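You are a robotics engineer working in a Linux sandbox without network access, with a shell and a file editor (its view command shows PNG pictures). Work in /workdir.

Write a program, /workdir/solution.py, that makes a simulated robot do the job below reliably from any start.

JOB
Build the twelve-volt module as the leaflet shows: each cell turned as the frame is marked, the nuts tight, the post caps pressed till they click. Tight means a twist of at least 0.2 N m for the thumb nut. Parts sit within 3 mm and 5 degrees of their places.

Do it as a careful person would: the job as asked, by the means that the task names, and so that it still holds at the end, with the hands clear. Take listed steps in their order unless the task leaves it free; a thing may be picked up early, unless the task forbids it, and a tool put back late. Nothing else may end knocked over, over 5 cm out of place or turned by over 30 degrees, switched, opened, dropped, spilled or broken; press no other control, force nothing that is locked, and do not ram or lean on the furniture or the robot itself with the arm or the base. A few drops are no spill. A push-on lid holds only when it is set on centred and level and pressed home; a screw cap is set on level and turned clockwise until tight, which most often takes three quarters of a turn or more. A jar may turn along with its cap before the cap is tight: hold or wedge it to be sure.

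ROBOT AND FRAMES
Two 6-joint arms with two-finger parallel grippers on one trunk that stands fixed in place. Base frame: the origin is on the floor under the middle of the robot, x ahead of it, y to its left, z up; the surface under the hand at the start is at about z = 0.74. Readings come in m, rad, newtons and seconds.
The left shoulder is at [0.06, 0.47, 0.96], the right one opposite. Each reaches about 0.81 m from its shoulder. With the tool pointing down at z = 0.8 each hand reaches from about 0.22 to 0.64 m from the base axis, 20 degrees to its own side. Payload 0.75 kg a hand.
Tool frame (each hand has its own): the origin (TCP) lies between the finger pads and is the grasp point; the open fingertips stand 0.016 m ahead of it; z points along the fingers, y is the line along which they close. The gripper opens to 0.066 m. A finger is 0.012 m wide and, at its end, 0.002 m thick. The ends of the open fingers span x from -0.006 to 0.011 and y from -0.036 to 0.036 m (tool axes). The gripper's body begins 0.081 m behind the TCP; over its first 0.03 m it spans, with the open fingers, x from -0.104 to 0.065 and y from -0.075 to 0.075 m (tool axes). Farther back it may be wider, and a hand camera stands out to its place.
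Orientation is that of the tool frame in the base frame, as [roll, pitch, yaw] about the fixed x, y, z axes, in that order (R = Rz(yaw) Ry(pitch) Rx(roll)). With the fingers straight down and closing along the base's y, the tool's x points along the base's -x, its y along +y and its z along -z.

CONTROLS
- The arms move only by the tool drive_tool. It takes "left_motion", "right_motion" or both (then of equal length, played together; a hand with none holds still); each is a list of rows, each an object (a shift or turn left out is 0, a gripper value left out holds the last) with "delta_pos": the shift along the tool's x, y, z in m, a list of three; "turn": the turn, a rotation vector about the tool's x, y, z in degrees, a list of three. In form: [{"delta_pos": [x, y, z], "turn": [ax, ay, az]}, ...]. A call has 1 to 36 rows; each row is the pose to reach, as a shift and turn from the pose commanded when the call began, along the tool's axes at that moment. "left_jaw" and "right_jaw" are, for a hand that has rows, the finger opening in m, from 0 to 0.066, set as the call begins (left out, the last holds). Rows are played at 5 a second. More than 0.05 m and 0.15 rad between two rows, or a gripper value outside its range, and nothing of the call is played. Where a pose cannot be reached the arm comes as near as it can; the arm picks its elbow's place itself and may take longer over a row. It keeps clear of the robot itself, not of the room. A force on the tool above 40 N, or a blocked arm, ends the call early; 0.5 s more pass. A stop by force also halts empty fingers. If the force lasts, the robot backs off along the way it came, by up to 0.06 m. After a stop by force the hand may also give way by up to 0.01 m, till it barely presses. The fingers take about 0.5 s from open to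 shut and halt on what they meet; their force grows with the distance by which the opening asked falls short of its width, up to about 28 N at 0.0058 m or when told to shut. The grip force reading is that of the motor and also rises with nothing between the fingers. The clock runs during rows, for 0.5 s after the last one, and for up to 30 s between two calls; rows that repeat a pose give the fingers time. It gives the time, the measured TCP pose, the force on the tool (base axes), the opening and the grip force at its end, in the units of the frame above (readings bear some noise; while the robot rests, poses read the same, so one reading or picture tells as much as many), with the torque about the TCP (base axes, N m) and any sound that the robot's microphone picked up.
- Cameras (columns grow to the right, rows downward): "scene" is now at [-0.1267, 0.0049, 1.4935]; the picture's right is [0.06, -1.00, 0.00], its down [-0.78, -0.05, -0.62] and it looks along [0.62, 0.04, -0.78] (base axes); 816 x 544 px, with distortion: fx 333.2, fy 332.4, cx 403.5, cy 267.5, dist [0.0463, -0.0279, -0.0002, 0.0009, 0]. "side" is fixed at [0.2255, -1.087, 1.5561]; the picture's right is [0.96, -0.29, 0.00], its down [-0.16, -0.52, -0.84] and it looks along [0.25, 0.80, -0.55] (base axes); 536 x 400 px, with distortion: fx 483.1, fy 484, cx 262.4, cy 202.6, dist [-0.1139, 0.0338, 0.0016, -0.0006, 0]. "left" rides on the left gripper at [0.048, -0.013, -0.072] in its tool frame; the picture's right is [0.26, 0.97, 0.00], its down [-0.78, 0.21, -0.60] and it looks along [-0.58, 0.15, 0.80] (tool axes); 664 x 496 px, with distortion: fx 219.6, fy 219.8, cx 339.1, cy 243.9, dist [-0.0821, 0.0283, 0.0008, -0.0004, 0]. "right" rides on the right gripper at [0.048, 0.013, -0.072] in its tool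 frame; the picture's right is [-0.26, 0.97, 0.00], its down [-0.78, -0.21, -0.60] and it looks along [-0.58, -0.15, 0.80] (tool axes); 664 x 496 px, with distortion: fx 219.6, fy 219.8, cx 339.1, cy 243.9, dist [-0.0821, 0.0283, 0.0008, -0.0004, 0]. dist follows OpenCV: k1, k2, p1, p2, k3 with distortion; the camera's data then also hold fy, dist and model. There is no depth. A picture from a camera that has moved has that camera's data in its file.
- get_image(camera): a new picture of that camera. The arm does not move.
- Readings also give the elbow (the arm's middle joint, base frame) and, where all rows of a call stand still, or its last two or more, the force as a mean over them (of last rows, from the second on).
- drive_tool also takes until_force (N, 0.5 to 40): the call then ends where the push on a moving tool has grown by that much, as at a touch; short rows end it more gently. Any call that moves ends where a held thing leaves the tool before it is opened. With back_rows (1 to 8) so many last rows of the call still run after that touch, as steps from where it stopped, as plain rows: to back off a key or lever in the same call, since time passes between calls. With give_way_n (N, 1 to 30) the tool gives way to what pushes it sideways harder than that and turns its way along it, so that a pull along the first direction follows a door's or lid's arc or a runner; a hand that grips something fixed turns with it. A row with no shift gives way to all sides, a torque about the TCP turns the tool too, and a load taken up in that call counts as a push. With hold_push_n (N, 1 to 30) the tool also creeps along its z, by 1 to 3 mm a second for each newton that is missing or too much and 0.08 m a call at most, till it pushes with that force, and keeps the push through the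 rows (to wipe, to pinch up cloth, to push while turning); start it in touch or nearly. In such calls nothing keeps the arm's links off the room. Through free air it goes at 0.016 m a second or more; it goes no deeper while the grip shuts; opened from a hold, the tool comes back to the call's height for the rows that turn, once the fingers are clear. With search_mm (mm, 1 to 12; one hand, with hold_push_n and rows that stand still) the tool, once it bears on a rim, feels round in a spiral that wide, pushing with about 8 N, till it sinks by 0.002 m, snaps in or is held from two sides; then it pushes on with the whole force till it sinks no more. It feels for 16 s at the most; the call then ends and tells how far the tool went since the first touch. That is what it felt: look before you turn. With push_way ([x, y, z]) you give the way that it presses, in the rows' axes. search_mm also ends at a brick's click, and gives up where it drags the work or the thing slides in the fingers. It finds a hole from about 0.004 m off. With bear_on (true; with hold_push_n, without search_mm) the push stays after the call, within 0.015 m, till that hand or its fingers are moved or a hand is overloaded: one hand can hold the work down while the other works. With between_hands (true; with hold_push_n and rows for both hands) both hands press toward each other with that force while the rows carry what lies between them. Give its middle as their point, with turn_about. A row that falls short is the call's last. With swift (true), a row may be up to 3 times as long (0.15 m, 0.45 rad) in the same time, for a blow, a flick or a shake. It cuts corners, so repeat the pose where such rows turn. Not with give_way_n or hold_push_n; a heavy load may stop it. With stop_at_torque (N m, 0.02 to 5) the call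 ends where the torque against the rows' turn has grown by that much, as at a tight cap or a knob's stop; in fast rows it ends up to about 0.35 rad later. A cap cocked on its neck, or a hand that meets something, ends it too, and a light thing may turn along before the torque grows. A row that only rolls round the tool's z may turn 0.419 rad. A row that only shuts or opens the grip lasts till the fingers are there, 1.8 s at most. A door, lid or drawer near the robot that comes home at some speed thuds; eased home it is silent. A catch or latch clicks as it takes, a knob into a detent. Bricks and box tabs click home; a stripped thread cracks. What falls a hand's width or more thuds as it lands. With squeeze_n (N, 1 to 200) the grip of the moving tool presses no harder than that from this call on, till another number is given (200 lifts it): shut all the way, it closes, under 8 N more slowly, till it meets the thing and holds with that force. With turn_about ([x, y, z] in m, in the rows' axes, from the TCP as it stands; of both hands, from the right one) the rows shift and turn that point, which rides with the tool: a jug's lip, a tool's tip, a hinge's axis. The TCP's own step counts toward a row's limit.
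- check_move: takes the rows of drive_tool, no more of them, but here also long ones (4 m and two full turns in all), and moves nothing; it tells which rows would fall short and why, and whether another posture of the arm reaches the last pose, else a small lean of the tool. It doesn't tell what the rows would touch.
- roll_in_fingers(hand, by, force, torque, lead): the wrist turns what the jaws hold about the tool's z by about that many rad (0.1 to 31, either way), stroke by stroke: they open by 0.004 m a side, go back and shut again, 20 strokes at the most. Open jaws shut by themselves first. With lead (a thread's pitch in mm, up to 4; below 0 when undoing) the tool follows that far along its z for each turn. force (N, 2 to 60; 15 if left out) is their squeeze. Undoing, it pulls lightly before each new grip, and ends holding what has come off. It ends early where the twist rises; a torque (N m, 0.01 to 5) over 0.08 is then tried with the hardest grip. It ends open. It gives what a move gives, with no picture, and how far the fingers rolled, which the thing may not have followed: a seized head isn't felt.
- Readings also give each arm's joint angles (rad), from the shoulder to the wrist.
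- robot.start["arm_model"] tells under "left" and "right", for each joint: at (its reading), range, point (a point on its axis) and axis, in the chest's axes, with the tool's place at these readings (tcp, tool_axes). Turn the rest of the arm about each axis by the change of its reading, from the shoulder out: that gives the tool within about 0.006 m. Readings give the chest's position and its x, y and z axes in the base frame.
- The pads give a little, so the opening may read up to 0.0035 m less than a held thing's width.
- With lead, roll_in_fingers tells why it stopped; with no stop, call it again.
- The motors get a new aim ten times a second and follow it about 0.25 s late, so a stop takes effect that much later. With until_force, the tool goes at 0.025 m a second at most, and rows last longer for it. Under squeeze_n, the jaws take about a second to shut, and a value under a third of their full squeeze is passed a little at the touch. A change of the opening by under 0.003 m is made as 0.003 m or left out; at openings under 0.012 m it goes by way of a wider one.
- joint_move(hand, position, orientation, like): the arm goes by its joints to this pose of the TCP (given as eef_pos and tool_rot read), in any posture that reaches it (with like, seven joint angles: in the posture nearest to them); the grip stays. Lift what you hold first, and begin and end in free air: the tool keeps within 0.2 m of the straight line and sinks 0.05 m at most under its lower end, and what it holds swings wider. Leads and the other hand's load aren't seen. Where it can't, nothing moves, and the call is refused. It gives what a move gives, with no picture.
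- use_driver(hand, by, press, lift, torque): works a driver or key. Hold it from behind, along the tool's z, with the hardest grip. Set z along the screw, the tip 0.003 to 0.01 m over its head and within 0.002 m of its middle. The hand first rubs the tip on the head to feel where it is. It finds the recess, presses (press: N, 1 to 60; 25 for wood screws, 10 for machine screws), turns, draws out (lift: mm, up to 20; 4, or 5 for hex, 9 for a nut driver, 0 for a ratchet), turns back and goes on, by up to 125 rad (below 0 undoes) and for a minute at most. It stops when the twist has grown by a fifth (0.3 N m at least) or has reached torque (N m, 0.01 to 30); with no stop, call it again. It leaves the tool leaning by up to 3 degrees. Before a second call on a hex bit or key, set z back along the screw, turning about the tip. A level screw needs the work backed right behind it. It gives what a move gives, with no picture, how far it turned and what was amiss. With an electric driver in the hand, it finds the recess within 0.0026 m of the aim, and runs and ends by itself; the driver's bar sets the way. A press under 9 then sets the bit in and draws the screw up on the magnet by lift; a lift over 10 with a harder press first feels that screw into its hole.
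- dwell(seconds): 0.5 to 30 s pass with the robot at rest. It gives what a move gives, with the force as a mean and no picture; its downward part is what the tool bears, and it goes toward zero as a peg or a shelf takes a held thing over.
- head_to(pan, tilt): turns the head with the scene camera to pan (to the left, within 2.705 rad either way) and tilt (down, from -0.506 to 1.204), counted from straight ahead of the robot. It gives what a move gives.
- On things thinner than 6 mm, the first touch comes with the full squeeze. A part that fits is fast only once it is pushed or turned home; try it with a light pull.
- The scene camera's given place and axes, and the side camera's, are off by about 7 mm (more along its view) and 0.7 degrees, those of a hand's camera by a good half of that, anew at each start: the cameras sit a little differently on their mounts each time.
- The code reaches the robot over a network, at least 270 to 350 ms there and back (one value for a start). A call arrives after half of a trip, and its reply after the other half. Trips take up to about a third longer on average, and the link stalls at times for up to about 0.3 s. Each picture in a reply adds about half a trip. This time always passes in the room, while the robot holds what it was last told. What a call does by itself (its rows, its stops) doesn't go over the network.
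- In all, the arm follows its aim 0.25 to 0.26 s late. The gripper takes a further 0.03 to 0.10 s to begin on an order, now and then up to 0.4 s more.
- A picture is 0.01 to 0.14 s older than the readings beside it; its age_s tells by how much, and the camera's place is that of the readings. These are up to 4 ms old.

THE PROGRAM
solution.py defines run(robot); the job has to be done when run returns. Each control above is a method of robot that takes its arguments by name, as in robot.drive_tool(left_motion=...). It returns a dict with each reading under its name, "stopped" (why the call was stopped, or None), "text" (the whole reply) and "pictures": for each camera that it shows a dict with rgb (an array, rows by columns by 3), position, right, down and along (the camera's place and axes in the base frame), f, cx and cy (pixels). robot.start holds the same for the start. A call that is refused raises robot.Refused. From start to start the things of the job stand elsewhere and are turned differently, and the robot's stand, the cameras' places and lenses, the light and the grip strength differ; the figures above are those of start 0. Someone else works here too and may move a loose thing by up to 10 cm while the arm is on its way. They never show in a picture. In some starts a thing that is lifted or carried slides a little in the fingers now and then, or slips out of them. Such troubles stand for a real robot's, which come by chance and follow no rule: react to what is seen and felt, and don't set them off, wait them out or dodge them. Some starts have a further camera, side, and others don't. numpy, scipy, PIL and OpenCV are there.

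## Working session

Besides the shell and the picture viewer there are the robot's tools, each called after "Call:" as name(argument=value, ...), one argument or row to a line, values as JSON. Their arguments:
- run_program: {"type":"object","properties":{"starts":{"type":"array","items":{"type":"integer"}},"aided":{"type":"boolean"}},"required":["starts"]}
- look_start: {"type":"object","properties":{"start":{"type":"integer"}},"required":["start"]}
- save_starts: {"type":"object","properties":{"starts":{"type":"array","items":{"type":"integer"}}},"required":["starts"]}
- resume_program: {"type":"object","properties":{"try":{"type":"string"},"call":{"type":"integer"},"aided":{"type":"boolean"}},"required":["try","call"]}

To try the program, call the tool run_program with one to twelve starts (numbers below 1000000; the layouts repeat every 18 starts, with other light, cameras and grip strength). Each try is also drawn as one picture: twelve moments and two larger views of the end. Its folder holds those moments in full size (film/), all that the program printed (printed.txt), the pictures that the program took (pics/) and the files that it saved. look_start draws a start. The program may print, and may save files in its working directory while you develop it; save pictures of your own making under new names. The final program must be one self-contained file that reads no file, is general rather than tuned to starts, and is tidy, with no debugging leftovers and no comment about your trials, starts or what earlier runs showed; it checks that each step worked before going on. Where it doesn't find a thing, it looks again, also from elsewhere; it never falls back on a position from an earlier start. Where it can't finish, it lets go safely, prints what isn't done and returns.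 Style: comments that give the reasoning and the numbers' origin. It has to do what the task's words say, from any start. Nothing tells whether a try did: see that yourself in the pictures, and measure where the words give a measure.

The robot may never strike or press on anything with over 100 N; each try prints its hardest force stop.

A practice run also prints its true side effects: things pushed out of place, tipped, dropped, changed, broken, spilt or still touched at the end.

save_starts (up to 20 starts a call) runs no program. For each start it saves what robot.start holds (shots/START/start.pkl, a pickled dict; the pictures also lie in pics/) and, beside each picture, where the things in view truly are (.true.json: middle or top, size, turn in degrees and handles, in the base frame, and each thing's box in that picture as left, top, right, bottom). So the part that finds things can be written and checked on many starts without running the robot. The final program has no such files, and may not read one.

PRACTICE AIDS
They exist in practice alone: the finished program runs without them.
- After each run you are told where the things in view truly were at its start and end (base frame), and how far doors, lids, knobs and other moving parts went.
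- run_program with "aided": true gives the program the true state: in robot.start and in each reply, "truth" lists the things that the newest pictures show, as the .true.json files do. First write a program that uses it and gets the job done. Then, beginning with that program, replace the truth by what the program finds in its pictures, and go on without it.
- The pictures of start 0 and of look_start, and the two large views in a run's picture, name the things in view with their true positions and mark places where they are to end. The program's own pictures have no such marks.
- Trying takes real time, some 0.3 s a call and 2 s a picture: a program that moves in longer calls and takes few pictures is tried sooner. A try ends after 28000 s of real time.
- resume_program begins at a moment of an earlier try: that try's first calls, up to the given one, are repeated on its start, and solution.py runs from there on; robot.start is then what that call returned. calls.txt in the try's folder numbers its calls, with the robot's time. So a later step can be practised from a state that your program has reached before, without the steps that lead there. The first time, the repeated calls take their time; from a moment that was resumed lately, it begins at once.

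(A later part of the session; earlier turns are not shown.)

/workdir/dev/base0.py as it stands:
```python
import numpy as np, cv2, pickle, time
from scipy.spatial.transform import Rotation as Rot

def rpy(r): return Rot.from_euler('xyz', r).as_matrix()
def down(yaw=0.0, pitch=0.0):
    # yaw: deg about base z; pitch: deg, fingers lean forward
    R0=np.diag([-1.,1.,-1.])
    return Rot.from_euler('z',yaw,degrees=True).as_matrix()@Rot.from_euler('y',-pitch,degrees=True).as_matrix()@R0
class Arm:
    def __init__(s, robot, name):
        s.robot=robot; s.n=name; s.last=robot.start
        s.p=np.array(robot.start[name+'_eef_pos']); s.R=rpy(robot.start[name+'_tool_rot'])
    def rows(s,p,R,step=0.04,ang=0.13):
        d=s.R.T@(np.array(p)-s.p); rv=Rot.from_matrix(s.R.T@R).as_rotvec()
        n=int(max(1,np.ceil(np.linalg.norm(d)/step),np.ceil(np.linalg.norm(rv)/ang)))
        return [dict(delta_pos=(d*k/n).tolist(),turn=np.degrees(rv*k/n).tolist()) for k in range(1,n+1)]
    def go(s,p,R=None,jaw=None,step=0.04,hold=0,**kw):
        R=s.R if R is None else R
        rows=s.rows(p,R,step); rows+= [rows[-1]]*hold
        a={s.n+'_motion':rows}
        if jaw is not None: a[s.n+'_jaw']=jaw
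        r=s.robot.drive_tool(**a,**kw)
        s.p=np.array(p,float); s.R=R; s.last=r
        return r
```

Call:
run_program(
  starts=[0],
  aided=true,
)

```text
start 0: the program ran to its end; ended at 63 s after 47 calls; force stops 0; side effects: none; picture: runs/002_start0/film.png
truly, at the start (base frame, m): module frame middle [0.538, 0.013, 0.762], turned -97.0 degrees; red-post cell middle [0.657, 0.208, 0.793], turned -78.0 degrees; two-stud cell middle [0.573, 0.277, 0.79], turned 82.0 degrees; two-stud cell middle [0.585, 0.367, 0.79], turned -96.0 degrees; black-post cell middle [0.719, 0.408, 0.793], turned -74.0 degrees; sleeved copper link middle [0.649, -0.275, 0.747], turned -112.0 degrees; sleeved copper link middle [0.625, -0.39, 0.747], turned -76.0 degrees; sleeved copper link middle [0.438, -0.364, 0.747], turned -71.0 degrees; thumb nut middle [0.522, -0.168, 0.753], turned -89.0 degrees; thumb nut middle [0.522, -0.218, 0.753], turned -89.0 degrees; thumb nut middle [0.523, -0.268, 0.753], turned -89.0 degrees; thumb nut middle [0.574, -0.168, 0.753], turned -89.0 degrees; thumb nut middle [0.574, -0.218, 0.753], turned -89.0 degrees; thumb nut middle [0.575, -0.268, 0.753], turned -89.0 degrees; red post cap middle [0.403, 0.116, 0.753], turned -88.0 degrees; black post cap middle [0.39, 0.047, 0.753], turned -106.0 degrees
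truly, at the end (base frame, m): module frame middle [0.538, 0.013, 0.762], turned -97.0 degrees; red-post cell middle [0.657, 0.208, 0.793], turned -78.0 degrees; two-stud cell middle [0.573, 0.277, 0.79], turned 82.0 degrees; two-stud cell middle [0.585, 0.367, 0.79], turned -96.0 degrees; black-post cell middle [0.719, 0.408, 0.793], turned -74.0 degrees; sleeved copper link middle [0.649, -0.275, 0.747], turned -112.0 degrees; sleeved copper link middle [0.625, -0.39, 0.747], turned -76.0 degrees; sleeved copper link middle [0.438, -0.364, 0.747], turned -71.0 degrees; thumb nut middle [0.522, -0.168, 0.753], turned -89.0 degrees; thumb nut middle [0.522, -0.218, 0.753], turned -89.0 degrees; thumb nut middle [0.523, -0.268, 0.753], turned -89.0 degrees; thumb nut middle [0.574, -0.168, 0.753], turned -89.0 degrees; thumb nut middle [0.574, -0.218, 0.753], turned -89.0 degrees; thumb nut middle [0.575, -0.268, 0.753], turned -89.0 degrees; red post cap middle [0.403, 0.116, 0.753], turned -88.0 degrees; black post cap middle [0.39, 0.047, 0.753], turned -106.0 degrees
m here)', 'left hand would fall short': 'row 1 (row 1: the arm is stretched; short by 0.187 m and 0.0 rad; no clear posture reaches the last pose from here)', 'truth': [{'name': 'module frame', 'centre': [0.538, 0.013, 0.762], 'size': [0.23, 0.146, 0.045], 'yaw': -97.0, 'tilt': 0, 'foot_top_z': [0.74, 0.785]}, {'name': 'red-post cell', 'centre': [0.657, 0.208, 0.793], 'size': [0.034, 0.1, 0.107], 'yaw': -78.0, 'tilt': 0, 'foot_top_z': [0.74, 0.847]}, {'name': 'two-stud cell', 'centre': [0.573, 0.277, 0.79], 'size': [0.034, 0.1, 0.1], 'yaw': 82.0, 'tilt': 0, 'foot_top_z': [0.74, 0.839]}, {'name': 'two-stud cell', 'centre': [0.585, 0.367, 0.79], 'size': [0.034, 0.1, 0.1], 'yaw': -96.0, 'tilt': 0, 'foot_top_z':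 [0.74, 0.839]}, {'name': 'black-post cell', 'centre': [0.719, 0.408, 0.793], 'size': [0.034, 0.1, 0.107], 'yaw': -74.0, 'tilt': 0, 'foot_top_z': [0.74, 0.847]}, {'name': 'sleeved copper link', 'centre': [0.649, -0.275, 0.747], 'size': [0.066, 0.019, 0.014], 'yaw': -112.0, 'tilt': 0, 'foot_top_z': [0.74, 0.754]}, {'name': 'sleeved copper link', 'centre': [0.625, -0.39, 0.747], 'size': [0.066, 0.019, 0.014], 'yaw': -76.0, 'tilt': 0, 'foot_top_z': [0.74, 0.754]}, {'name': 'sleeved copper link', 'centre': [0.438, -0.364, 0.747], 'size': [0.066, 0.019, 0.014], 'yaw': -71.0, 'tilt': 0, 'foot_top_z': [0.74, 0.754]}, {'name': 'thumb nut', 'centre': [0.522, -0.168, 0.753], 'size': [0.025, 0.024, 0.018], 'yaw': -89.0, 'tilt': 0, 'foot_top_z': [0.744, 0.762]}, {'name': 'thumb nut', 'centre': [0.522, -0.218, 0.753], 'size': [0.025, 0.024, 0.018], 'yaw': -89.0, 'tilt': 0, 'foot_top_z': [0.744, 0.762]}, {'name': 'thumb nut', 'centre': [0.523, -0.268, 0.753], 'size': [0.025, 0.024, 0.018], 'yaw': -89.0, 'tilt': 0, 'foot_top_z': [0.744, 0.762]}, {'name': 'thumb nut', 'centre': [0.574, -0.168, 0.753], 'size': [0.025, 0.024, 0.018], 'yaw': -89.0, 'tilt': 0, 'foot_top_z': [0.744, 0.762]}, {'name': 'thumb nut', 'centre': [0.574, -0.218, 0.753], 'size': [0.025, 0.024, 0.018], 'yaw': -89.0, 'tilt': 0, 'foot_top_z': [0.744, 0.762]}, {'name': 'thumb nut', 'centre': [0.575, -0.268, 0.753], 'size': [0.025, 0.024, 0.018], 'yaw': -89.0, 'tilt': 0, 'foot_top_z': [0.744, 0.762]}, {'name': 'red post cap', 'centre': [0.403, 0.116, 0.753], 'size': [0.022, 0.022, 0.026], 'yaw': -88.0, 'tilt': 0, 'foot_top_z': [0.74, 0.766]}, {'name': 'black post cap', 'centre': [0.39, 0.047, 0.753], 'size': [0.022, 0.022, 0.026], 'yaw': -106.0, 'tilt': 0, 'foot_top_z': [0.74, 0.766]}], 'pictures': {}}
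```

```bash
cd /workdir; ls runs/002_start0 runs/002_start0/pics; cut -c1-400 runs/002_start0/printed.txt; head -20 runs/002_start0/calls.txt
```

```text
runs/002_start0:
calls.txt
film
film.png
pics
printed.txt
solution.py

runs/002_start0/pics:
000_left.json
000_left.png
000_right.json
000_right.png
000_scene.json
000_scene.png
000_side.json
000_side.png
003_left.json
003_left.png
006_left.json
006_left.png
008_left.json
008_left.png
010_left.json
010_left.png
013_left.json
013_left.png
015_left.json
015_left.png
018_left.json
018_left.png
020_left.json
020_left.png
022_left.json
022_left.png
025_left.json
025_left.png
027_left.json
027_left.png
029_left.json
029_left.png
032_left.json
032_left.png
034_left.json
034_left.png
036_left.json
036_left.png
039_left.json
039_left.png
042_right.json
042_right.png
044_right.json
044_right.png
046_right.json
046_right.png
049_right.json
049_right.png
052_right.json
052_right.png
054_right.json
054_right.png
056_scene.json
056_scene.png
time: 2.3
left_eef_pos: [0.2759, 0.089, 1.0606]
left_tool_rot: [3.131, -0.007, 3.14]
left_force: [-2.7, 4.6, -3.6]
left_moment: [-0.21, -0.11, 0.03]
left_width: 0.066
left_gripper_force: 0.0
left_joint angles: [1.054, 0.286, 0.0, 1.185, 0.002, 1.682, 1.052]
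left_elbow: [0.1299, 0.3458, 1.2312]
right_eef_pos: [0.351, -0.4478, 1.0449]
right_tool_rot: [3.129, -0.011, -3.14]
right_force: [8.1, 0.5, 4.7]
right_moment: [-0.07, 0.2, 0.0]
right_width: 0.066
right_gripper_force: 0.1
right_joint angles: [0.066, -0.213, 0.0, 1.854, 0.012, 1.511, 0.063]
right_elbow: [0.0549, -0.4701, 1.2661]
right joints allow a turn about the tool's z of: [2.967, -2.967]
chest position: [0.0, -0.0, 0.9599]
chest axes: [[1.0, 0.0, 0.0], [0.0, 1.0, 0.0], [0.0, 0.0, 1.0]]
head pan, tilt: [0.059, 0.902]
dict_keys(['stopped', 'text', 'time', 'left_eef_pos', 'left_tool_rot', 'left_force', 'left_moment', 'left_width', 'left_gripper_force', 'left_joint angles', 'left_elbow', 'right_eef_pos', 'right_tool_rot', 'right_force', 'right_moment', 'right_width', 'right_gripper_force', 'right_joint angles', 'right_elbow', "right joints allow a turn about the tool's z of", 'chest position', 'chest axes', 'head
[{'name': 'module frame', 'centre': [0.538, 0.013, 0.762], 'size': [0.23, 0.146, 0.045], 'yaw': -97.0, 'tilt': 0, 'foot_top_z': [0.74, 0.785]}, {'name': 'red-post cell', 'centre': [0.657, 0.208, 0.793], 'size': [0.034, 0.1, 0.107], 'yaw': -78.0, 'tilt': 0, 'foot_top_z': [0.74, 0.847]}, {'name': 'two-stud cell', 'centre': [0.573, 0.277, 0.79], 'size': [0.034, 0.1, 0.1], 'yaw': 82.0, 'tilt': 0, 'foo
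[0.55, 0.02, 1.0] [0.458, 0.0427, 1.022] [-3.129, 0.23, 3.03] None 4.4 [] 2.1742804050445557
[0.62, 0.07, 0.97] [0.5211, 0.0964, 0.9636] [3.131, 0.204, 3.025] None 6.8 [] 3.8907055854797363
[0.62, -0.05, 0.97] [0.5214, 0.0808, 0.9833] [-3.129, 0.231, 3.03] None 8.5 [] 5.4475884437561035
[0.64, 0.08, 0.9] [0.5279, 0.2103, 0.8947] [3.139, 0.202, 3.026] None 11.3 [] 7.208178520202637
[0.64, 0.0, 0.9] [0.5318, 0.1315, 0.9118] [-3.128, 0.228, 3.027] None 13.4 [] 8.639747619628906
[0.64, -0.08, 0.9] [0.5361, 0.0626, 0.9096] [-3.131, 0.228, 3.026] None 15.6 [] 10.266039609909058
[0.66, 0.08, 0.86] [0.5364, 0.2242, 0.8514] [-3.138, 0.025, 3.021] None 18.5 [] 12.045652389526367
[0.66, 0.0, 0.86] [0.5438, 0.1463, 0.8703] [-3.124, 0.054, 3.019] None 20.6 [] 13.650708198547363
[0.66, -0.08, 0.86] [0.5459, 0.1065, 0.8695] [-3.124, 0.057, 3.023] None 22.7 [] 14.992555856704712
[0.5, 0.0, 0.87] [0.3846, 0.1756, 0.8849] [3.121, -0.478, -3.082] None 25.4 [] 16.712839603424072
[0.52, 0.0, 0.84] [0.3972, 0.1776, 0.8663] [3.135, -0.469, -3.084] None 27.4 [] 18.317200422286987
[0.5, 0.1, 0.95] [0.3885, 0.277, 0.9693] [3.124, -0.134, -3.086] None 29.9 [] 20.03126573562622
[0.56, 0.25, 0.93] [0.4329, 0.4297, 0.9533] [-3.138, -0.119, -3.086] None 32.8 [] 21.880239486694336
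[0.58, 0.25, 0.9] [0.4506, 0.43, 0.9195] [3.14, -0.464, -3.086] None 35.1 [] 23.52440857887268
[0.5, 0.3, 1.0] [0.3854, 0.4772, 1.0227] [-3.138, -0.14, -3.084] None 37.6 [] 25.16148829460144
[0.3, 0.5, 1.05] [0.1783, 0.6641, 1.0938] [-3.119, -0.119, -3.088] None 41.0 [] 27.445018529891968
[0.5, -0.22, 0.85] [0.4977, -0.2197, 0.8514] [3.133, -0.005, 3.142] None 44.5 [] 29.686579704284668
[0.52, -0.22, 0.8] [0.5158, -0.2181, 0.8016] [3.136, -0.01, 3.138] None 46.6 [] 31.408328533172607
[0.44, -0.364, 0.8] [0.4357, -0.3626, 0.7935] [3.138, -0.024, 3.14] None 49.4 [] 33.14825987815857
[0.44, -0.364, 0.78] [0.4422, -0.361, 0.7841] [-3.142, 0.014, -2.105] None 52.9 [] 35.45125412940979
[0.39, 0.05, 0.81] [0.395, 0.0312, 0.8098] [-3.141, 0.002, -2.591] None 56.6 [] 37.58687663078308
[0.35, -0.45, 1.05] [0.3619, -0.4713, 1.0391] [3.122, -0.021, -3.116] None 61.3 [] 40.57479667663574
taken
{'stopped': None, 'text': 'left hand would fall short: row 1 (row 1: the arm is stretched; short by 0.187 m and 0.0 rad; no clear posture reaches the last pose from here)', 'left hand would fall short': 'row 1 (row 1: the arm is stretched; short by 0.187 m and 0.0 rad; no clear posture reaches the last pose from here)', 'truth': [{'name': 'module frame', 'centre': [0.538, 0.013, 0.762], 'size': [0
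1 2.3 s drive_tool
2 4.4 s drive_tool
3 4.7 s get_image
4 6.8 s drive_tool
5 7.1 s get_image
6 8.5 s drive_tool
7 8.8 s get_image
8 11.3 s drive_tool
9 11.6 s get_image
10 13.4 s drive_tool
11 13.9 s get_image
12 15.6 s drive_tool
13 15.9 s get_image
14 18.5 s drive_tool
15 18.8 s get_image
16 20.6 s drive_tool
17 21.0 s get_image
18 22.7 s drive_tool
19 23.0 s get_image
20 25.4 s drive_tool
```

View /workdir/runs/002_start0/film.png

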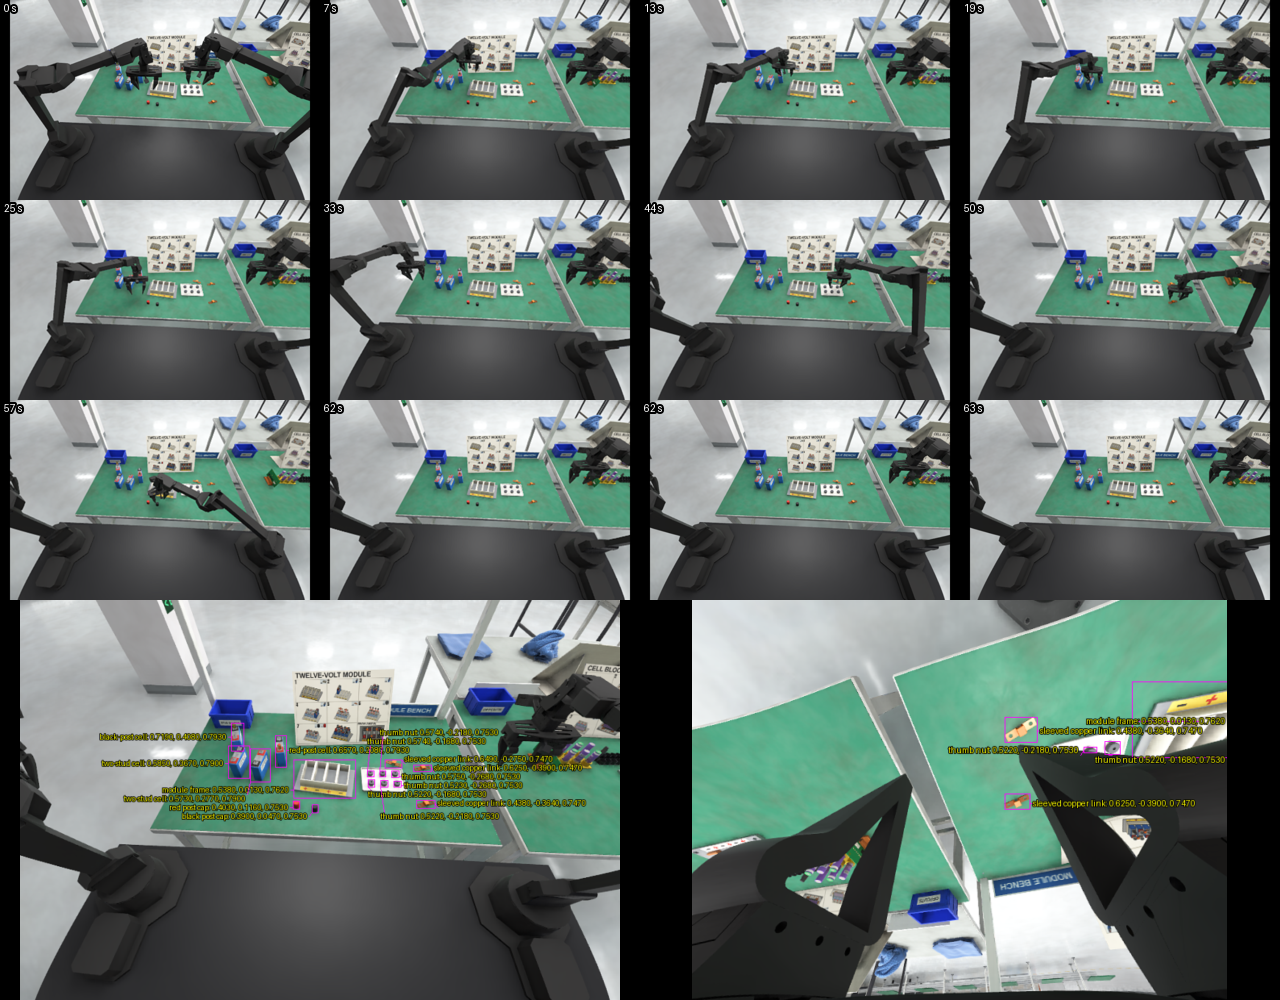

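```bash
cd /workdir; cat > dev/mont.py <<'E'
import sys,cv2,numpy as np
out=sys.argv[1]; cols=int(sys.argv[2]); sc=float(sys.argv[3]); fs=sys.argv[4:]
ims=[]
for f in fs:
    im=cv2.imread(f)
    if 'left' in f or 'right' in f: im=im[::-1,::-1].copy()
    im=cv2.resize(im,None,fx=sc,fy=sc,interpolation=cv2.INTER_AREA if sc<1 else cv2.INTER_CUBIC)
    cv2.putText(im,f.split('/')[-1][:-4],(5,20),0,0.6,(0,0,255),2); ims.append(im)
h=max(i.shape[0] for i in ims); w=max(i.shape[1] for i in ims)
ims=[cv2.copyMakeBorder(i,0,h-i.shape[0],0,w-i.shape[1],0) for i in ims]
while len(ims)%cols: ims.append(np.zeros_like(ims[0]))
cv2.imwrite(out,np.vstack([np.hstack(ims[i:i+cols]) for i in range(0,len(ims),cols)]))
E
P=runs/002_start0/pics; python3 dev/mont.py pics/m.png 2 1 $P/015_left.png $P/022_left.png $P/027_left.png $P/034_left.png;  python3 dev/mont.py pics/m2.png 2 1 $P/044_right.png $P/046_right.png $P/049_right.png $P/052_right.png
```

```text
(no output)
```

View /workdir/pics/m.png

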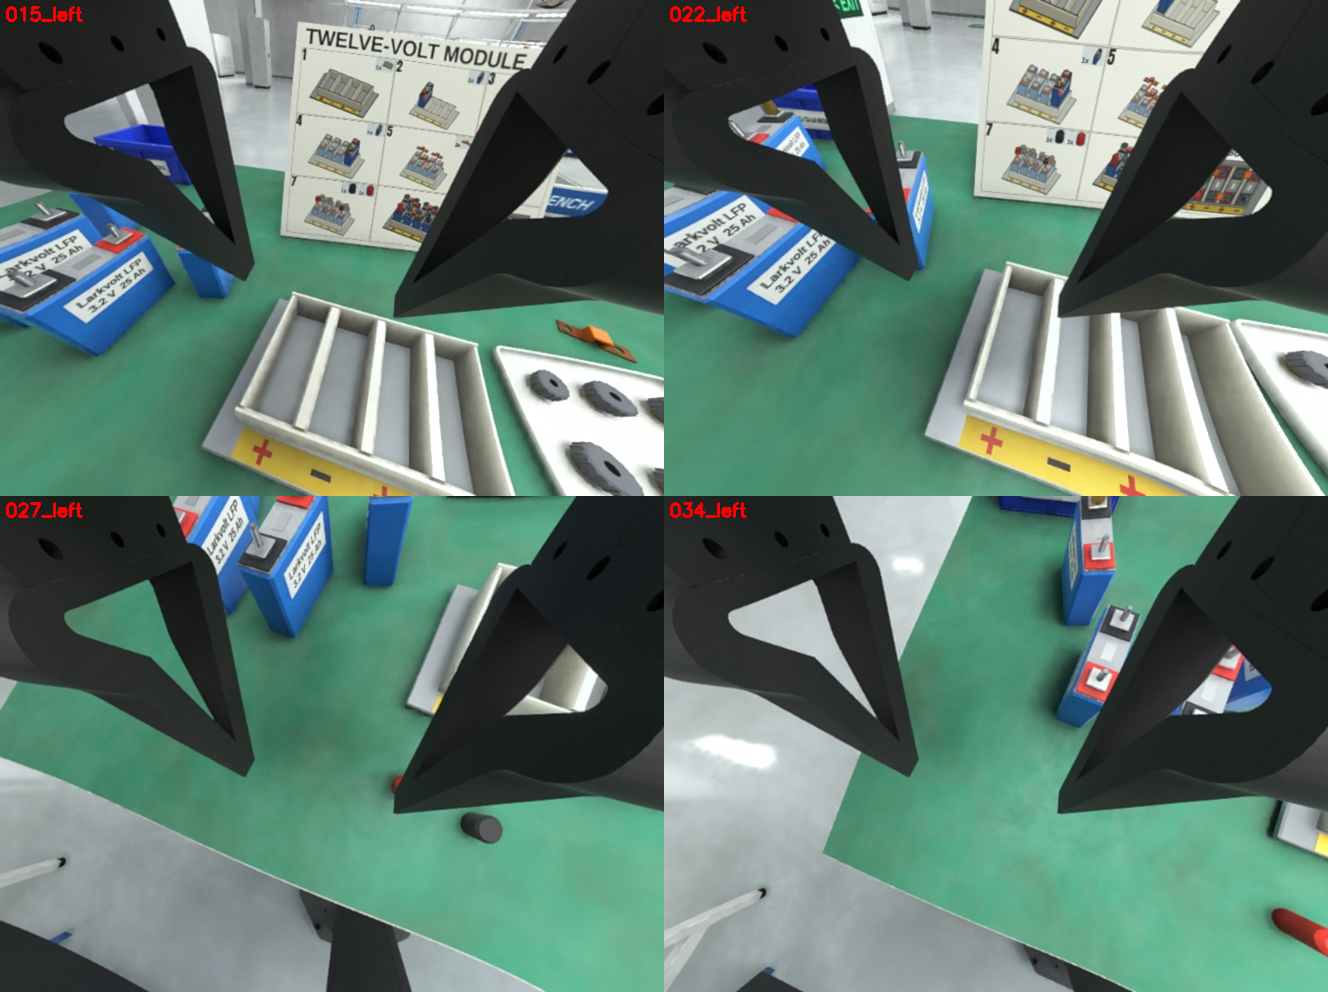

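View /workdir/pics/m2.png

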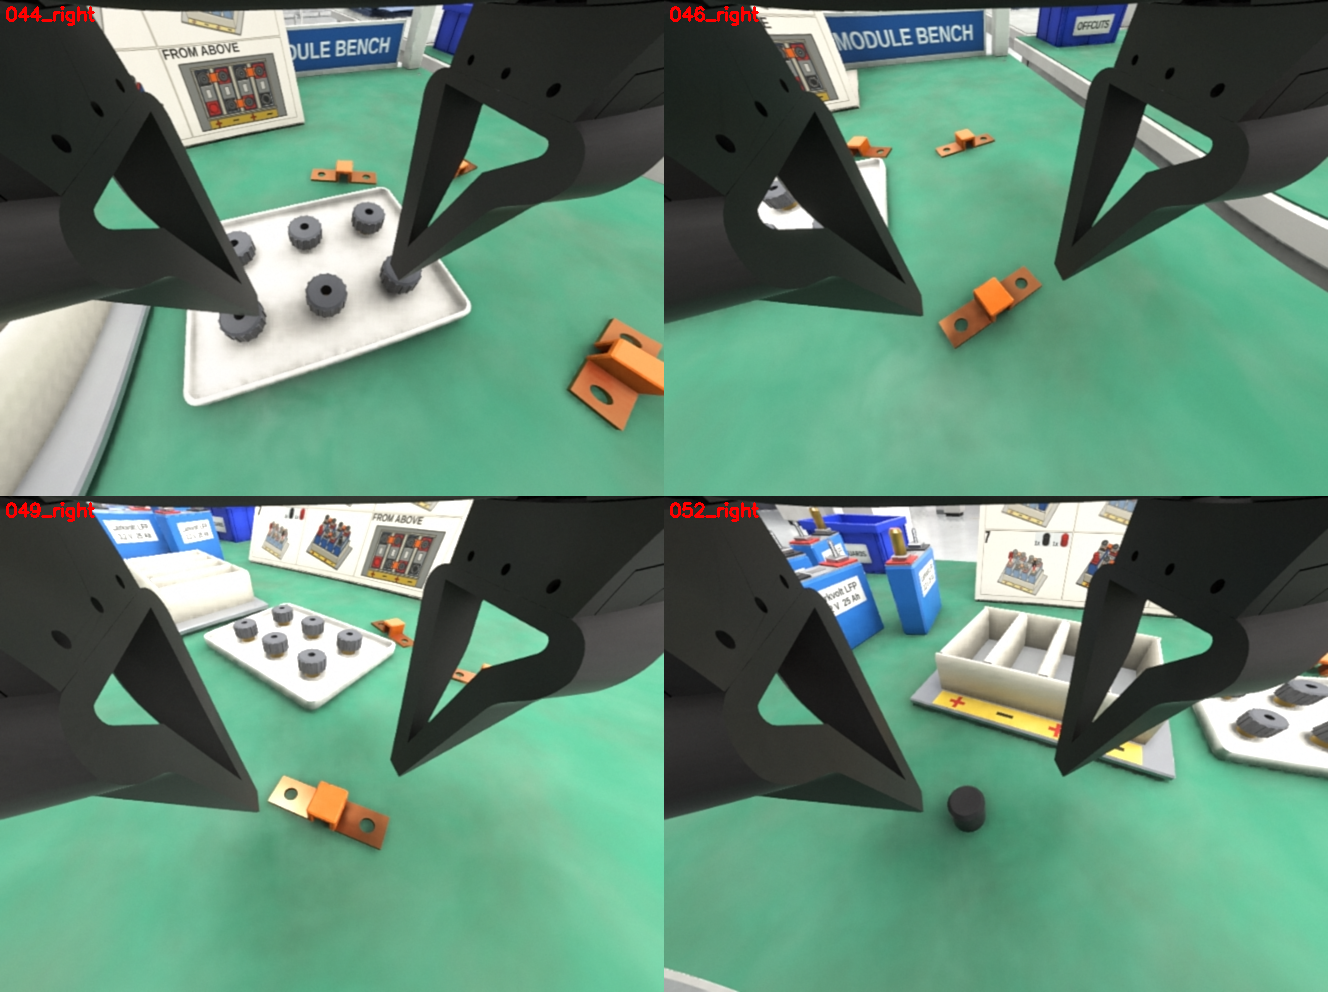

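```bash
cd /workdir; cat > dev/kin0.py <<'E'
import numpy as np,pickle
from scipy.spatial.transform import Rotation as Rot
d=pickle.load(open('/workdir/shots/0/start.pkl','rb'))
def fk(m,q,pts=False):
    R=np.eye(3); t=np.zeros(3); P=[];A=[]
    for a,p,dq in zip(m['axis'],m['point'],np.array(q)-m['at']):
        a=np.array(a);p=np.array(p)
        P.append(R@p+t);A.append(R@a)
        if np.linalg.norm(a)<.5: continue
        r=Rot.from_rotvec(a/np.linalg.norm(a)*dq).as_matrix()
        t=R@(p-r@p)+t; R=R@r
    o=(R@np.array(m['tcp'])+t, R@np.array(m['tool_axes']).T)
    return o+(np.array(P),np.array(A)) if pts else o
if __name__=='__main__':
    np.set_printoptions(precision=4,suppress=True)
    for s in (0,5):
      d=pickle.load(open(f'/workdir/shots/{s}/start.pkl','rb'))
      for n in ('left','right'):
        p,R,P,A=fk(d['arm_model'][n],np.zeros(7),True)
        print(n,p,'\n',R,'\n',P,'\n',A, d['chest position'])
E
python3 dev/kin0.py; python3 -c "
import pickle
for s in range(18):
    d=pickle.load(open(f'/workdir/shots/{s}/start.pkl','rb')); print(s,d['chest position'],d['arm_model']['left']['point'][1],[ (c,p['rgb'].shape[:2],p['f'],p['cx'],p['cy'],p['dist'][:2].tolist()) for c,p in d['pictures'].items() if c in('scene','left','right')])
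"
```

```text
left [0.1195 0.47   0.7999] 
 [[ 1.      0.0007 -0.0008]
 [-0.0007  1.      0.    ]
 [ 0.0008 -0.      1.    ]] 
 [[ 0.06    0.47   -0.048 ]
 [ 0.06    0.47    0.    ]
 [ 0.06    0.47    0.    ]
 [ 0.1195  0.47    0.3   ]
 [ 0.1195  0.47    0.5   ]
 [ 0.1195  0.47    0.6001]
 [ 0.1195  0.47    0.7049]] 
 [[ 0.      0.     -1.    ]
 [ 0.      0.9999  0.    ]
 [ 0.      0.      0.    ]
 [ 0.      0.9999 -0.    ]
 [ 0.0001  0.     -1.    ]
 [-0.0001  1.      0.    ]
 [ 0.0001 -0.     -1.    ]] [0.0, -0.0, 0.9599]
right [ 0.1195 -0.47    0.7997] 
 [[ 1.     -0.0009 -0.0009]
 [ 0.0009  1.     -0.    ]
 [ 0.0008  0.0001  1.    ]] 
 [[ 0.06   -0.47   -0.0481]
 [ 0.06   -0.47    0.    ]
 [ 0.06   -0.47    0.    ]
 [ 0.1196 -0.47    0.3   ]
 [ 0.1195 -0.47    0.5   ]
 [ 0.1195 -0.47    0.6   ]
 [ 0.1196 -0.47    0.7047]] 
 [[ 0.      0.      1.    ]
 [ 0.      1.      0.    ]
 [ 0.      0.      0.    ]
 [ 0.      1.     -0.    ]
 [-0.0001 -0.0001  1.    ]
 [-0.      1.0001  0.    ]
 [-0.0001 -0.      1.    ]] [0.0, -0.0, 0.9599]
left [0.1196 0.47   0.7997] 
 [[ 1.      0.001  -0.0005]
 [-0.001   1.     -0.    ]
 [ 0.0006  0.      1.    ]] 
 [[ 0.06    0.47   -0.048 ]
 [ 0.06    0.47    0.    ]
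 [ 0.06    0.47    0.    ]
 [ 0.1196  0.47    0.3   ]
 [ 0.1196  0.47    0.5   ]
 [ 0.1197  0.47    0.6   ]
 [ 0.1197  0.47    0.7047]] 
 [[ 0.      0.     -1.    ]
 [ 0.0001  1.      0.    ]
 [ 0.      0.      0.    ]
 [ 0.0001  1.     -0.    ]
 [-0.0002 -0.0001 -1.    ]
 [ 0.0001  1.      0.    ]
 [-0.0003  0.     -1.    ]] [-0.0001, -0.0001, 0.96]
right [ 0.1195 -0.47    0.7997] 
 [[ 1.     -0.0007 -0.0008]
 [ 0.0007  1.     -0.    ]
 [ 0.0008  0.      1.    ]] 
 [[ 0.06   -0.47   -0.0481]
 [ 0.06   -0.47    0.    ]
 [ 0.06   -0.47    0.    ]
 [ 0.1196 -0.4699  0.3   ]
 [ 0.1196 -0.47    0.4999]
 [ 0.1196 -0.47    0.6   ]
 [ 0.1196 -0.47    0.7047]] 
 [[ 0.      0.      1.    ]
 [ 0.      1.      0.    ]
 [ 0.      0.      0.    ]
 [ 0.      1.     -0.    ]
 [ 0.      0.0001  1.    ]
 [ 0.      1.     -0.    ]
 [-0.      0.      1.    ]] [-0.0001, -0.0001, 0.96]
0 [0.0, -0.0, 0.9599] [0.06, 0.47, 0.0] [('scene', (544, 816), 333.2, 403.5, 267.5, [0.0463, -0.0279]), ('right', (496, 664), 219.6, 339.1, 243.9, [-0.0821, 0.0283]), ('left', (496, 664), 219.6, 339.1, 243.9, [-0.0821, 0.0283])]
1 [0.0001, -0.0002, 0.9601] [0.06, 0.47, 0.0] [('scene', (544, 816), 403.0, 403.5, 267.5, [0.0463, -0.0279]), ('right', (496, 664), 219.6, 339.1, 243.9, [-0.0821, 0.0283]), ('left', (496, 664), 219.6, 339.1, 243.9, [-0.0821, 0.0283])]
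2 [-0.0, -0.0001, 0.9599] [0.06, 0.47, 0.0] [('scene', (544, 816), 407.6, 403.5, 267.5, [0.0463, -0.0279]), ('right', (496, 664), 219.6, 339.1, 243.9, [-0.0821, 0.0283]), ('left', (496, 664), 219.6, 339.1, 243.9, [-0.0821, 0.0283])]
3 [-0.0001, 0.0001, 0.9601] [0.06, 0.47, 0.0] [('scene', (544, 816), 336.4, 403.5, 267.5, [0.0463, -0.0279]), ('right', (496, 664), 219.6, 339.1, 243.9, [-0.0821, 0.0283]), ('left', (496, 664), 219.6, 339.1, 243.9, [-0.0821, 0.0283])]
4 [0.0001, 0.0001, 0.9599] [0.06, 0.47, 0.0] [('scene', (544, 816), 430.8, 403.5, 267.5, [0.0463, -0.0279]), ('right', (496, 664), 219.6, 339.1, 243.9, [-0.0821, 0.0283]), ('left', (496, 664), 219.6, 339.1, 243.9, [-0.0821, 0.0283])]
5 [-0.0001, -0.0001, 0.96] [0.06, 0.47, 0.0] [('scene', (544, 816), 395.0, 403.5, 267.5, [0.0463, -0.0279]), ('right', (496, 664), 219.6, 339.1, 243.9, [-0.0821, 0.0283]), ('left', (496, 664), 219.6, 339.1, 243.9, [-0.0821, 0.0283])]
6 [0.0002, 0.0001, 0.9601] [0.06, 0.47, 0.0] [('scene', (544, 816), 344.2, 403.5, 267.5, [0.0463, -0.0279]), ('right', (496, 664), 219.6, 339.1, 243.9, [-0.0821, 0.0283]), ('left', (496, 664), 219.6, 339.1, 243.9, [-0.0821, 0.0283])]
7 [0.0001, -0.0002, 0.9601] [0.06, 0.47, 0.0] [('scene', (544, 816), 340.2, 403.5, 267.5, [0.0463, -0.0279]), ('right', (496, 664), 219.6, 339.1, 243.9, [-0.0821, 0.0283]), ('left', (496, 664), 219.6, 339.1, 243.9, [-0.0821, 0.0283])]
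8 [-0.0001, 0.0001, 0.96] [0.06, 0.47, 0.0] [('scene', (544, 816), 361.9, 403.5, 267.5, [0.0463, -0.0279]), ('right', (496, 664), 219.6, 339.1, 243.9, [-0.0821, 0.0283]), ('left', (496, 664), 219.6, 339.1, 243.9, [-0.0821, 0.0283])]
9 [0.0002, 0.0, 0.96] [0.06, 0.47, 0.0] [('scene', (544, 816), 399.9, 403.5, 267.5, [0.0463, -0.0279]), ('right', (496, 664), 219.6, 339.1, 243.9, [-0.0821, 0.0283]), ('left', (496, 664), 219.6, 339.1, 243.9, [-0.0821, 0.0283])]
10 [-0.0, -0.0, 0.96] [0.06, 0.47, 0.0] [('scene', (544, 816), 406.9, 403.5, 267.5, [0.0463, -0.0279]), ('right', (496, 664), 219.6, 339.1, 243.9, [-0.0821, 0.0283]), ('left', (496, 664), 219.6, 339.1, 243.9, [-0.0821, 0.0283])]
11 [0.0, 0.0, 0.96] [0.06, 0.47, 0.0] [('scene', (544, 816), 389.2, 403.5, 267.5, [0.0463, -0.0279]), ('right', (496, 664), 219.6, 339.1, 243.9, [-0.0821, 0.0283]), ('left', (496, 664), 219.6, 339.1, 243.9, [-0.0821, 0.0283])]
12 [0.0001, 0.0001, 0.9599] [0.06, 0.47, 0.0] [('scene', (544, 816), 366.3, 403.5, 267.5, [0.0463, -0.0279]), ('right', (496, 664), 219.6, 339.1, 243.9, [-0.0821, 0.0283]), ('left', (496, 664), 219.6, 339.1, 243.9, [-0.0821, 0.0283])]
13 [0.0002, 0.0001, 0.9601] [0.06, 0.47, 0.0] [('scene', (544, 816), 335.4, 403.5, 267.5, [0.0463, -0.0279]), ('right', (496, 664), 219.6, 339.1, 243.9, [-0.0821, 0.0283]), ('left', (496, 664), 219.6, 339.1, 243.9, [-0.0821, 0.0283])]
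14 [0.0003, -0.0001, 0.9601] [0.06, 0.47, 0.0] [('scene', (544, 816), 333.7, 403.5, 267.5, [0.0463, -0.0279]), ('right', (496, 664), 219.6, 339.1, 243.9, [-0.0821, 0.0283]), ('left', (496, 664), 219.6, 339.1, 243.9, [-0.0821, 0.0283])]
15 [-0.0, 0.0, 0.9601] [0.06, 0.47, 0.0] [('scene', (544, 816), 338.4, 403.5, 267.5, [0.0463, -0.0279]), ('right', (496, 664), 219.6, 339.1, 243.9, [-0.0821, 0.0283]), ('left', (496, 664), 219.6, 339.1, 243.9, [-0.0821, 0.0283])]
16 [-0.0001, 0.0001, 0.96] [0.06, 0.47, 0.0] [('scene', (544, 816), 366.8, 403.5, 267.5, [0.0463, -0.0279]), ('right', (496, 664), 219.6, 339.1, 243.9, [-0.0821, 0.0283]), ('left', (496, 664), 219.6, 339.1, 243.9, [-0.0821, 0.0283])]
17 [-0.0, -0.0001, 0.9599] [0.06, 0.47, 0.0] [('scene', (544, 816), 340.6, 403.5, 267.5, [0.0463, -0.0279]), ('right', (496, 664), 219.6, 339.1, 243.9, [-0.0821, 0.0283]), ('left', (496, 664), 219.6, 339.1, 243.9, [-0.0821, 0.0283])]
```

```bash
cd /workdir; cat >> dev/base0.py <<'E'
UP,FORE,HAND,OFF=np.hypot(.3,.0595),.3,.1998,np.arctan2(.0595,.3)
def sh(n): return np.array([.06,.47 if n=='left' else -.47,.96])
def wrist_r(n,p,R): return np.linalg.norm(np.array(p)-HAND*R[:,2]-sh(n))
def tr(r,name): return [t for t in r['truth'] if name in t['name']]
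E
cat dev/base0.py > solution.py; cat >> solution.py <<'E'
def run(robot):
    L=Arm(robot,'left'); R=Arm(robot,'right')
    t=time.time()
    r=R.go([0.35,-0.45,1.05],down(0))
    def go(A,p,yaw,pitch,pic=True,**kw):
        Q=down(yaw,pitch); w=wrist_r(A.n,p,Q)
        if w>0.597: print('skip',p,w); return
        r=A.go(p,Q,hold=2,**kw)
        print(A.n,p,'w %.3f'%w,r[A.n+'_eef_pos'],r[A.n+'_tool_rot'],r[A.n+'_force'],r[A.n+'_width'],r['stopped'],r['time'])
        if pic: r=robot.get_image(camera=A.n); print('   ',[(t['centre'],t['yaw'],t['tilt']) for t in tr(r,'frame')])
        return r
    for p,pitch,yaw in [([0.6,0.15,1.0],65,-20),([0.70,0.12,0.96],75,-20),([0.70,0.06,0.96],75,-30),([0.70,0.12,0.89],70,-20),([0.68,0.04,0.89],70,-30),([0.68,0.10,0.83],60,-20),([0.66,0.03,0.83],65,-30),([0.6,0.15,1.0],65,-20),([0.35,0.45,1.05],0,0)]:
        go(L,p,yaw,pitch)
    for p,pitch,yaw in [([0.6,-0.15,1.0],65,20),([0.70,-0.08,0.96],75,25),([0.70,-0.08,0.89],70,25),([0.68,-0.08,0.82],60,25),([0.68,-0.07,0.80],60,25),([0.6,-0.15,1.0],65,20),([0.35,-0.45,1.05],0,0)]:
        go(R,p,yaw,pitch)
    # pull the frame by its left wall with the left arm
    c=np.array([0.538,0.013]); a=np.radians(-7); ex=np.array([np.cos(a),np.sin(a)]); ey=np.array([-ex[1],ex[0]])
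    w=c+0.089*ey-0.02*ex
    go(L,[w[0],w[1],0.88],-7,30,jaw=0.03)
    go(L,[w[0],w[1],0.81],-7,30)
    go(L,[w[0],w[1],0.775],-7,30,step=0.01)
    go(L,[w[0],w[1],0.775],-7,30,jaw=0)
    go(L,[w[0]-0.04,w[1],0.775],-7,30,step=0.005,until_force=25)
    robot.get_image(camera='scene');robot.get_image(camera='side')
E
```

```text
(no output)
```

Call:
run_program(
  starts=[0],
  aided=true,
)

```text
start 0: the program ran to its end; ended at 61 s after 45 calls; force stops 0; side effects: wj frame is still touched; picture: runs/003_start0/film.png
truly, at the start (base frame, m): module frame middle [0.538, 0.013, 0.762], turned -97.0 degrees; red-post cell middle [0.657, 0.208, 0.793], turned -78.0 degrees; two-stud cell middle [0.573, 0.277, 0.79], turned 82.0 degrees; two-stud cell middle [0.585, 0.367, 0.79], turned -96.0 degrees; black-post cell middle [0.719, 0.408, 0.793], turned -74.0 degrees; sleeved copper link middle [0.649, -0.275, 0.747], turned -112.0 degrees; sleeved copper link middle [0.625, -0.39, 0.747], turned -76.0 degrees; sleeved copper link middle [0.438, -0.364, 0.747], turned -71.0 degrees; thumb nut middle [0.522, -0.168, 0.753], turned -89.0 degrees; thumb nut middle [0.522, -0.218, 0.753], turned -89.0 degrees; thumb nut middle [0.523, -0.268, 0.753], turned -89.0 degrees; thumb nut middle [0.574, -0.168, 0.753], turned -89.0 degrees; thumb nut middle [0.574, -0.218, 0.753], turned -89.0 degrees; thumb nut middle [0.575, -0.268, 0.753], turned -89.0 degrees; red post cap middle [0.403, 0.116, 0.753], turned -88.0 degrees; black post cap middle [0.39, 0.047, 0.753], turned -106.0 degrees
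truly, at the end (base frame, m): module frame middle [0.531, 0.018, 0.762], turned -94.0 degrees; red-post cell middle [0.657, 0.208, 0.793], turned -78.0 degrees; two-stud cell middle [0.573, 0.277, 0.79], turned 82.0 degrees; two-stud cell middle [0.585, 0.367, 0.79], turned -96.0 degrees; black-post cell middle [0.719, 0.408, 0.793], turned -74.0 degrees; sleeved copper link middle [0.649, -0.275, 0.747], turned -112.0 degrees; sleeved copper link middle [0.625, -0.39, 0.747], turned -76.0 degrees; sleeved copper link middle [0.438, -0.364, 0.747], turned -71.0 degrees; thumb nut middle [0.522, -0.168, 0.753], turned -89.0 degrees; thumb nut middle [0.522, -0.218, 0.753], turned -89.0 degrees; thumb nut middle [0.523, -0.268, 0.753], turned -89.0 degrees; thumb nut middle [0.574, -0.168, 0.753], turned -89.0 degrees; thumb nut middle [0.574, -0.218, 0.753], turned -89.0 degrees; thumb nut middle [0.575, -0.268, 0.753], turned -89.0 degrees; red post cap middle [0.403, 0.116, 0.753], turned -88.0 degrees; black post cap middle [0.39, 0.047, 0.753], turned -106.0 degrees
1] [8.2, -5.5, -3.7] 0.066 None 22.2
    [([0.538, 0.013, 0.762], -97.0, 0)]
left [0.35, 0.45, 1.05] w 0.410 [0.3495, 0.4516, 1.0428] [-3.126, -0.021, 3.141] [1.3, -0.5, -4.2] 0.066 None 26.0
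    [([0.538, 0.013, 0.762], -97.0, 0)]
right [0.6, -0.15, 1.0] w 0.468 [0.5994, -0.1541, 0.9996] [3.124, 1.131, -2.817] [-7.0, -5.6, 2.9] 0.066 None 29.7
    [([0.538, 0.013, 0.762], -97.0, 0)]
right [0.7, -0.08, 0.96] w 0.560 [0.6991, -0.0792, 0.958] [3.117, 1.302, -2.732] [-8.5, -2.8, 7.0] 0.066 None 32.3
    [([0.538, 0.013, 0.762], -97.0, 0)]
right [0.7, -0.08, 0.89] w 0.563 [0.7, -0.079, 0.8885] [3.124, 1.218, -2.728] [-6.7, -3.8, 7.6] 0.066 None 34.4
    [([0.538, 0.013, 0.762], -97.0, 0)]
right [0.68, -0.08, 0.82] w 0.563 [0.6818, -0.0779, 0.8244] [3.124, 1.052, -2.723] [-2.0, -2.3, 2.2] 0.066 None 36.6
    [([0.538, 0.013, 0.762], -97.0, 0)]
right [0.68, -0.07, 0.8] w 0.570 [0.68, -0.0707, 0.7996] [3.129, 1.042, -2.718] [-5.7, -7.3, 7.0] 0.066 None 38.5
    [([0.538, 0.013, 0.762], -97.0, 0)]
right [0.6, -0.15, 1.0] w 0.468 [0.6024, -0.1467, 0.9847] [-3.141, 1.112, -2.793] [8.7, 6.5, -4.1] 0.066 None 41.5
    [([0.538, 0.013, 0.762], -97.0, 0)]
right [0.35, -0.45, 1.05] w 0.410 [0.3507, -0.4505, 1.0438] [3.127, -0.021, 3.138] [1.4, 0.0, -4.0] 0.066 None 45.3
    [([0.538, 0.013, 0.762], -97.0, 0)]
left [np.float64(0.5289954485302317), np.float64(0.1037739943641806), 0.88] w 0.520 [0.5268, 0.107, 0.8819] [-3.135, 0.515, 3.025] [-9.1, 8.0, 0.2] 0.03 None 49.3
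    [([0.538, 0.013, 0.762], -97.0, 0)]
left [np.float64(0.5289954485302317), np.float64(0.1037739943641806), 0.81] w 0.513 [0.5299, 0.1032, 0.8167] [-3.128, 0.523, 3.03] [1.8, -2.1, 4.0] 0.03 None 51.5
    [([0.538, 0.013, 0.762], -97.0, 0)]
left [np.float64(0.5289954485302317), np.float64(0.1037739943641806), 0.775] w 0.512 [0.5293, 0.1032, 0.7802] [-3.133, 0.519, 3.028] [-2.0, 2.6, 3.6] 0.03 None 54.1
    [([0.538, 0.013, 0.762], -97.0, 0)]
left [np.float64(0.5289954485302317), np.float64(0.1037739943641806), 0.775] w 0.512 [0.5273, 0.0982, 0.7806] [-3.138, 0.529, 3.005] [-3.6, 2.7, 3.4] 0.0062 None 56.2
    [([0.537, 0.014, 0.762], -97.0, 0)]
left [np.float64(0.48899544853023175), np.float64(0.1037739943641806), 0.775] w 0.484 [0.5137, 0.1019, 0.7794] [-3.141, 0.538, 3.003] [-10.3, 9.4, -0.1] 0.0061 stopped in row 7 (left hand): the force on the tool changed by as much as was asked; the commanded pose now lies on the row's line, as far along as the tool got 58.9
    [([0.531, 0.018, 0.762], -94.0, 0)]
```

```bash
cd /workdir; P=runs/003_start0/pics; ls $P/*.png | xargs -n1 basename | tr '\n' ' '; python3 dev/mont.py pics/m.png 3 0.8 $(ls $P/*_left.png | sed -n 3,8p) $(ls $P/*_right.png | sed -n 3,5p)
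```

```text
000_left.png 000_right.png 000_scene.png 000_side.png 004_left.png 006_left.png 008_left.png 011_left.png 013_left.png 015_left.png 018_left.png 020_left.png 023_left.png 025_right.png 028_right.png 030_right.png 032_right.png 035_right.png 037_right.png 040_right.png 042_left.png 045_left.png 047_left.png 049_left.png 052_left.png 053_scene.png 054_side.png 
```

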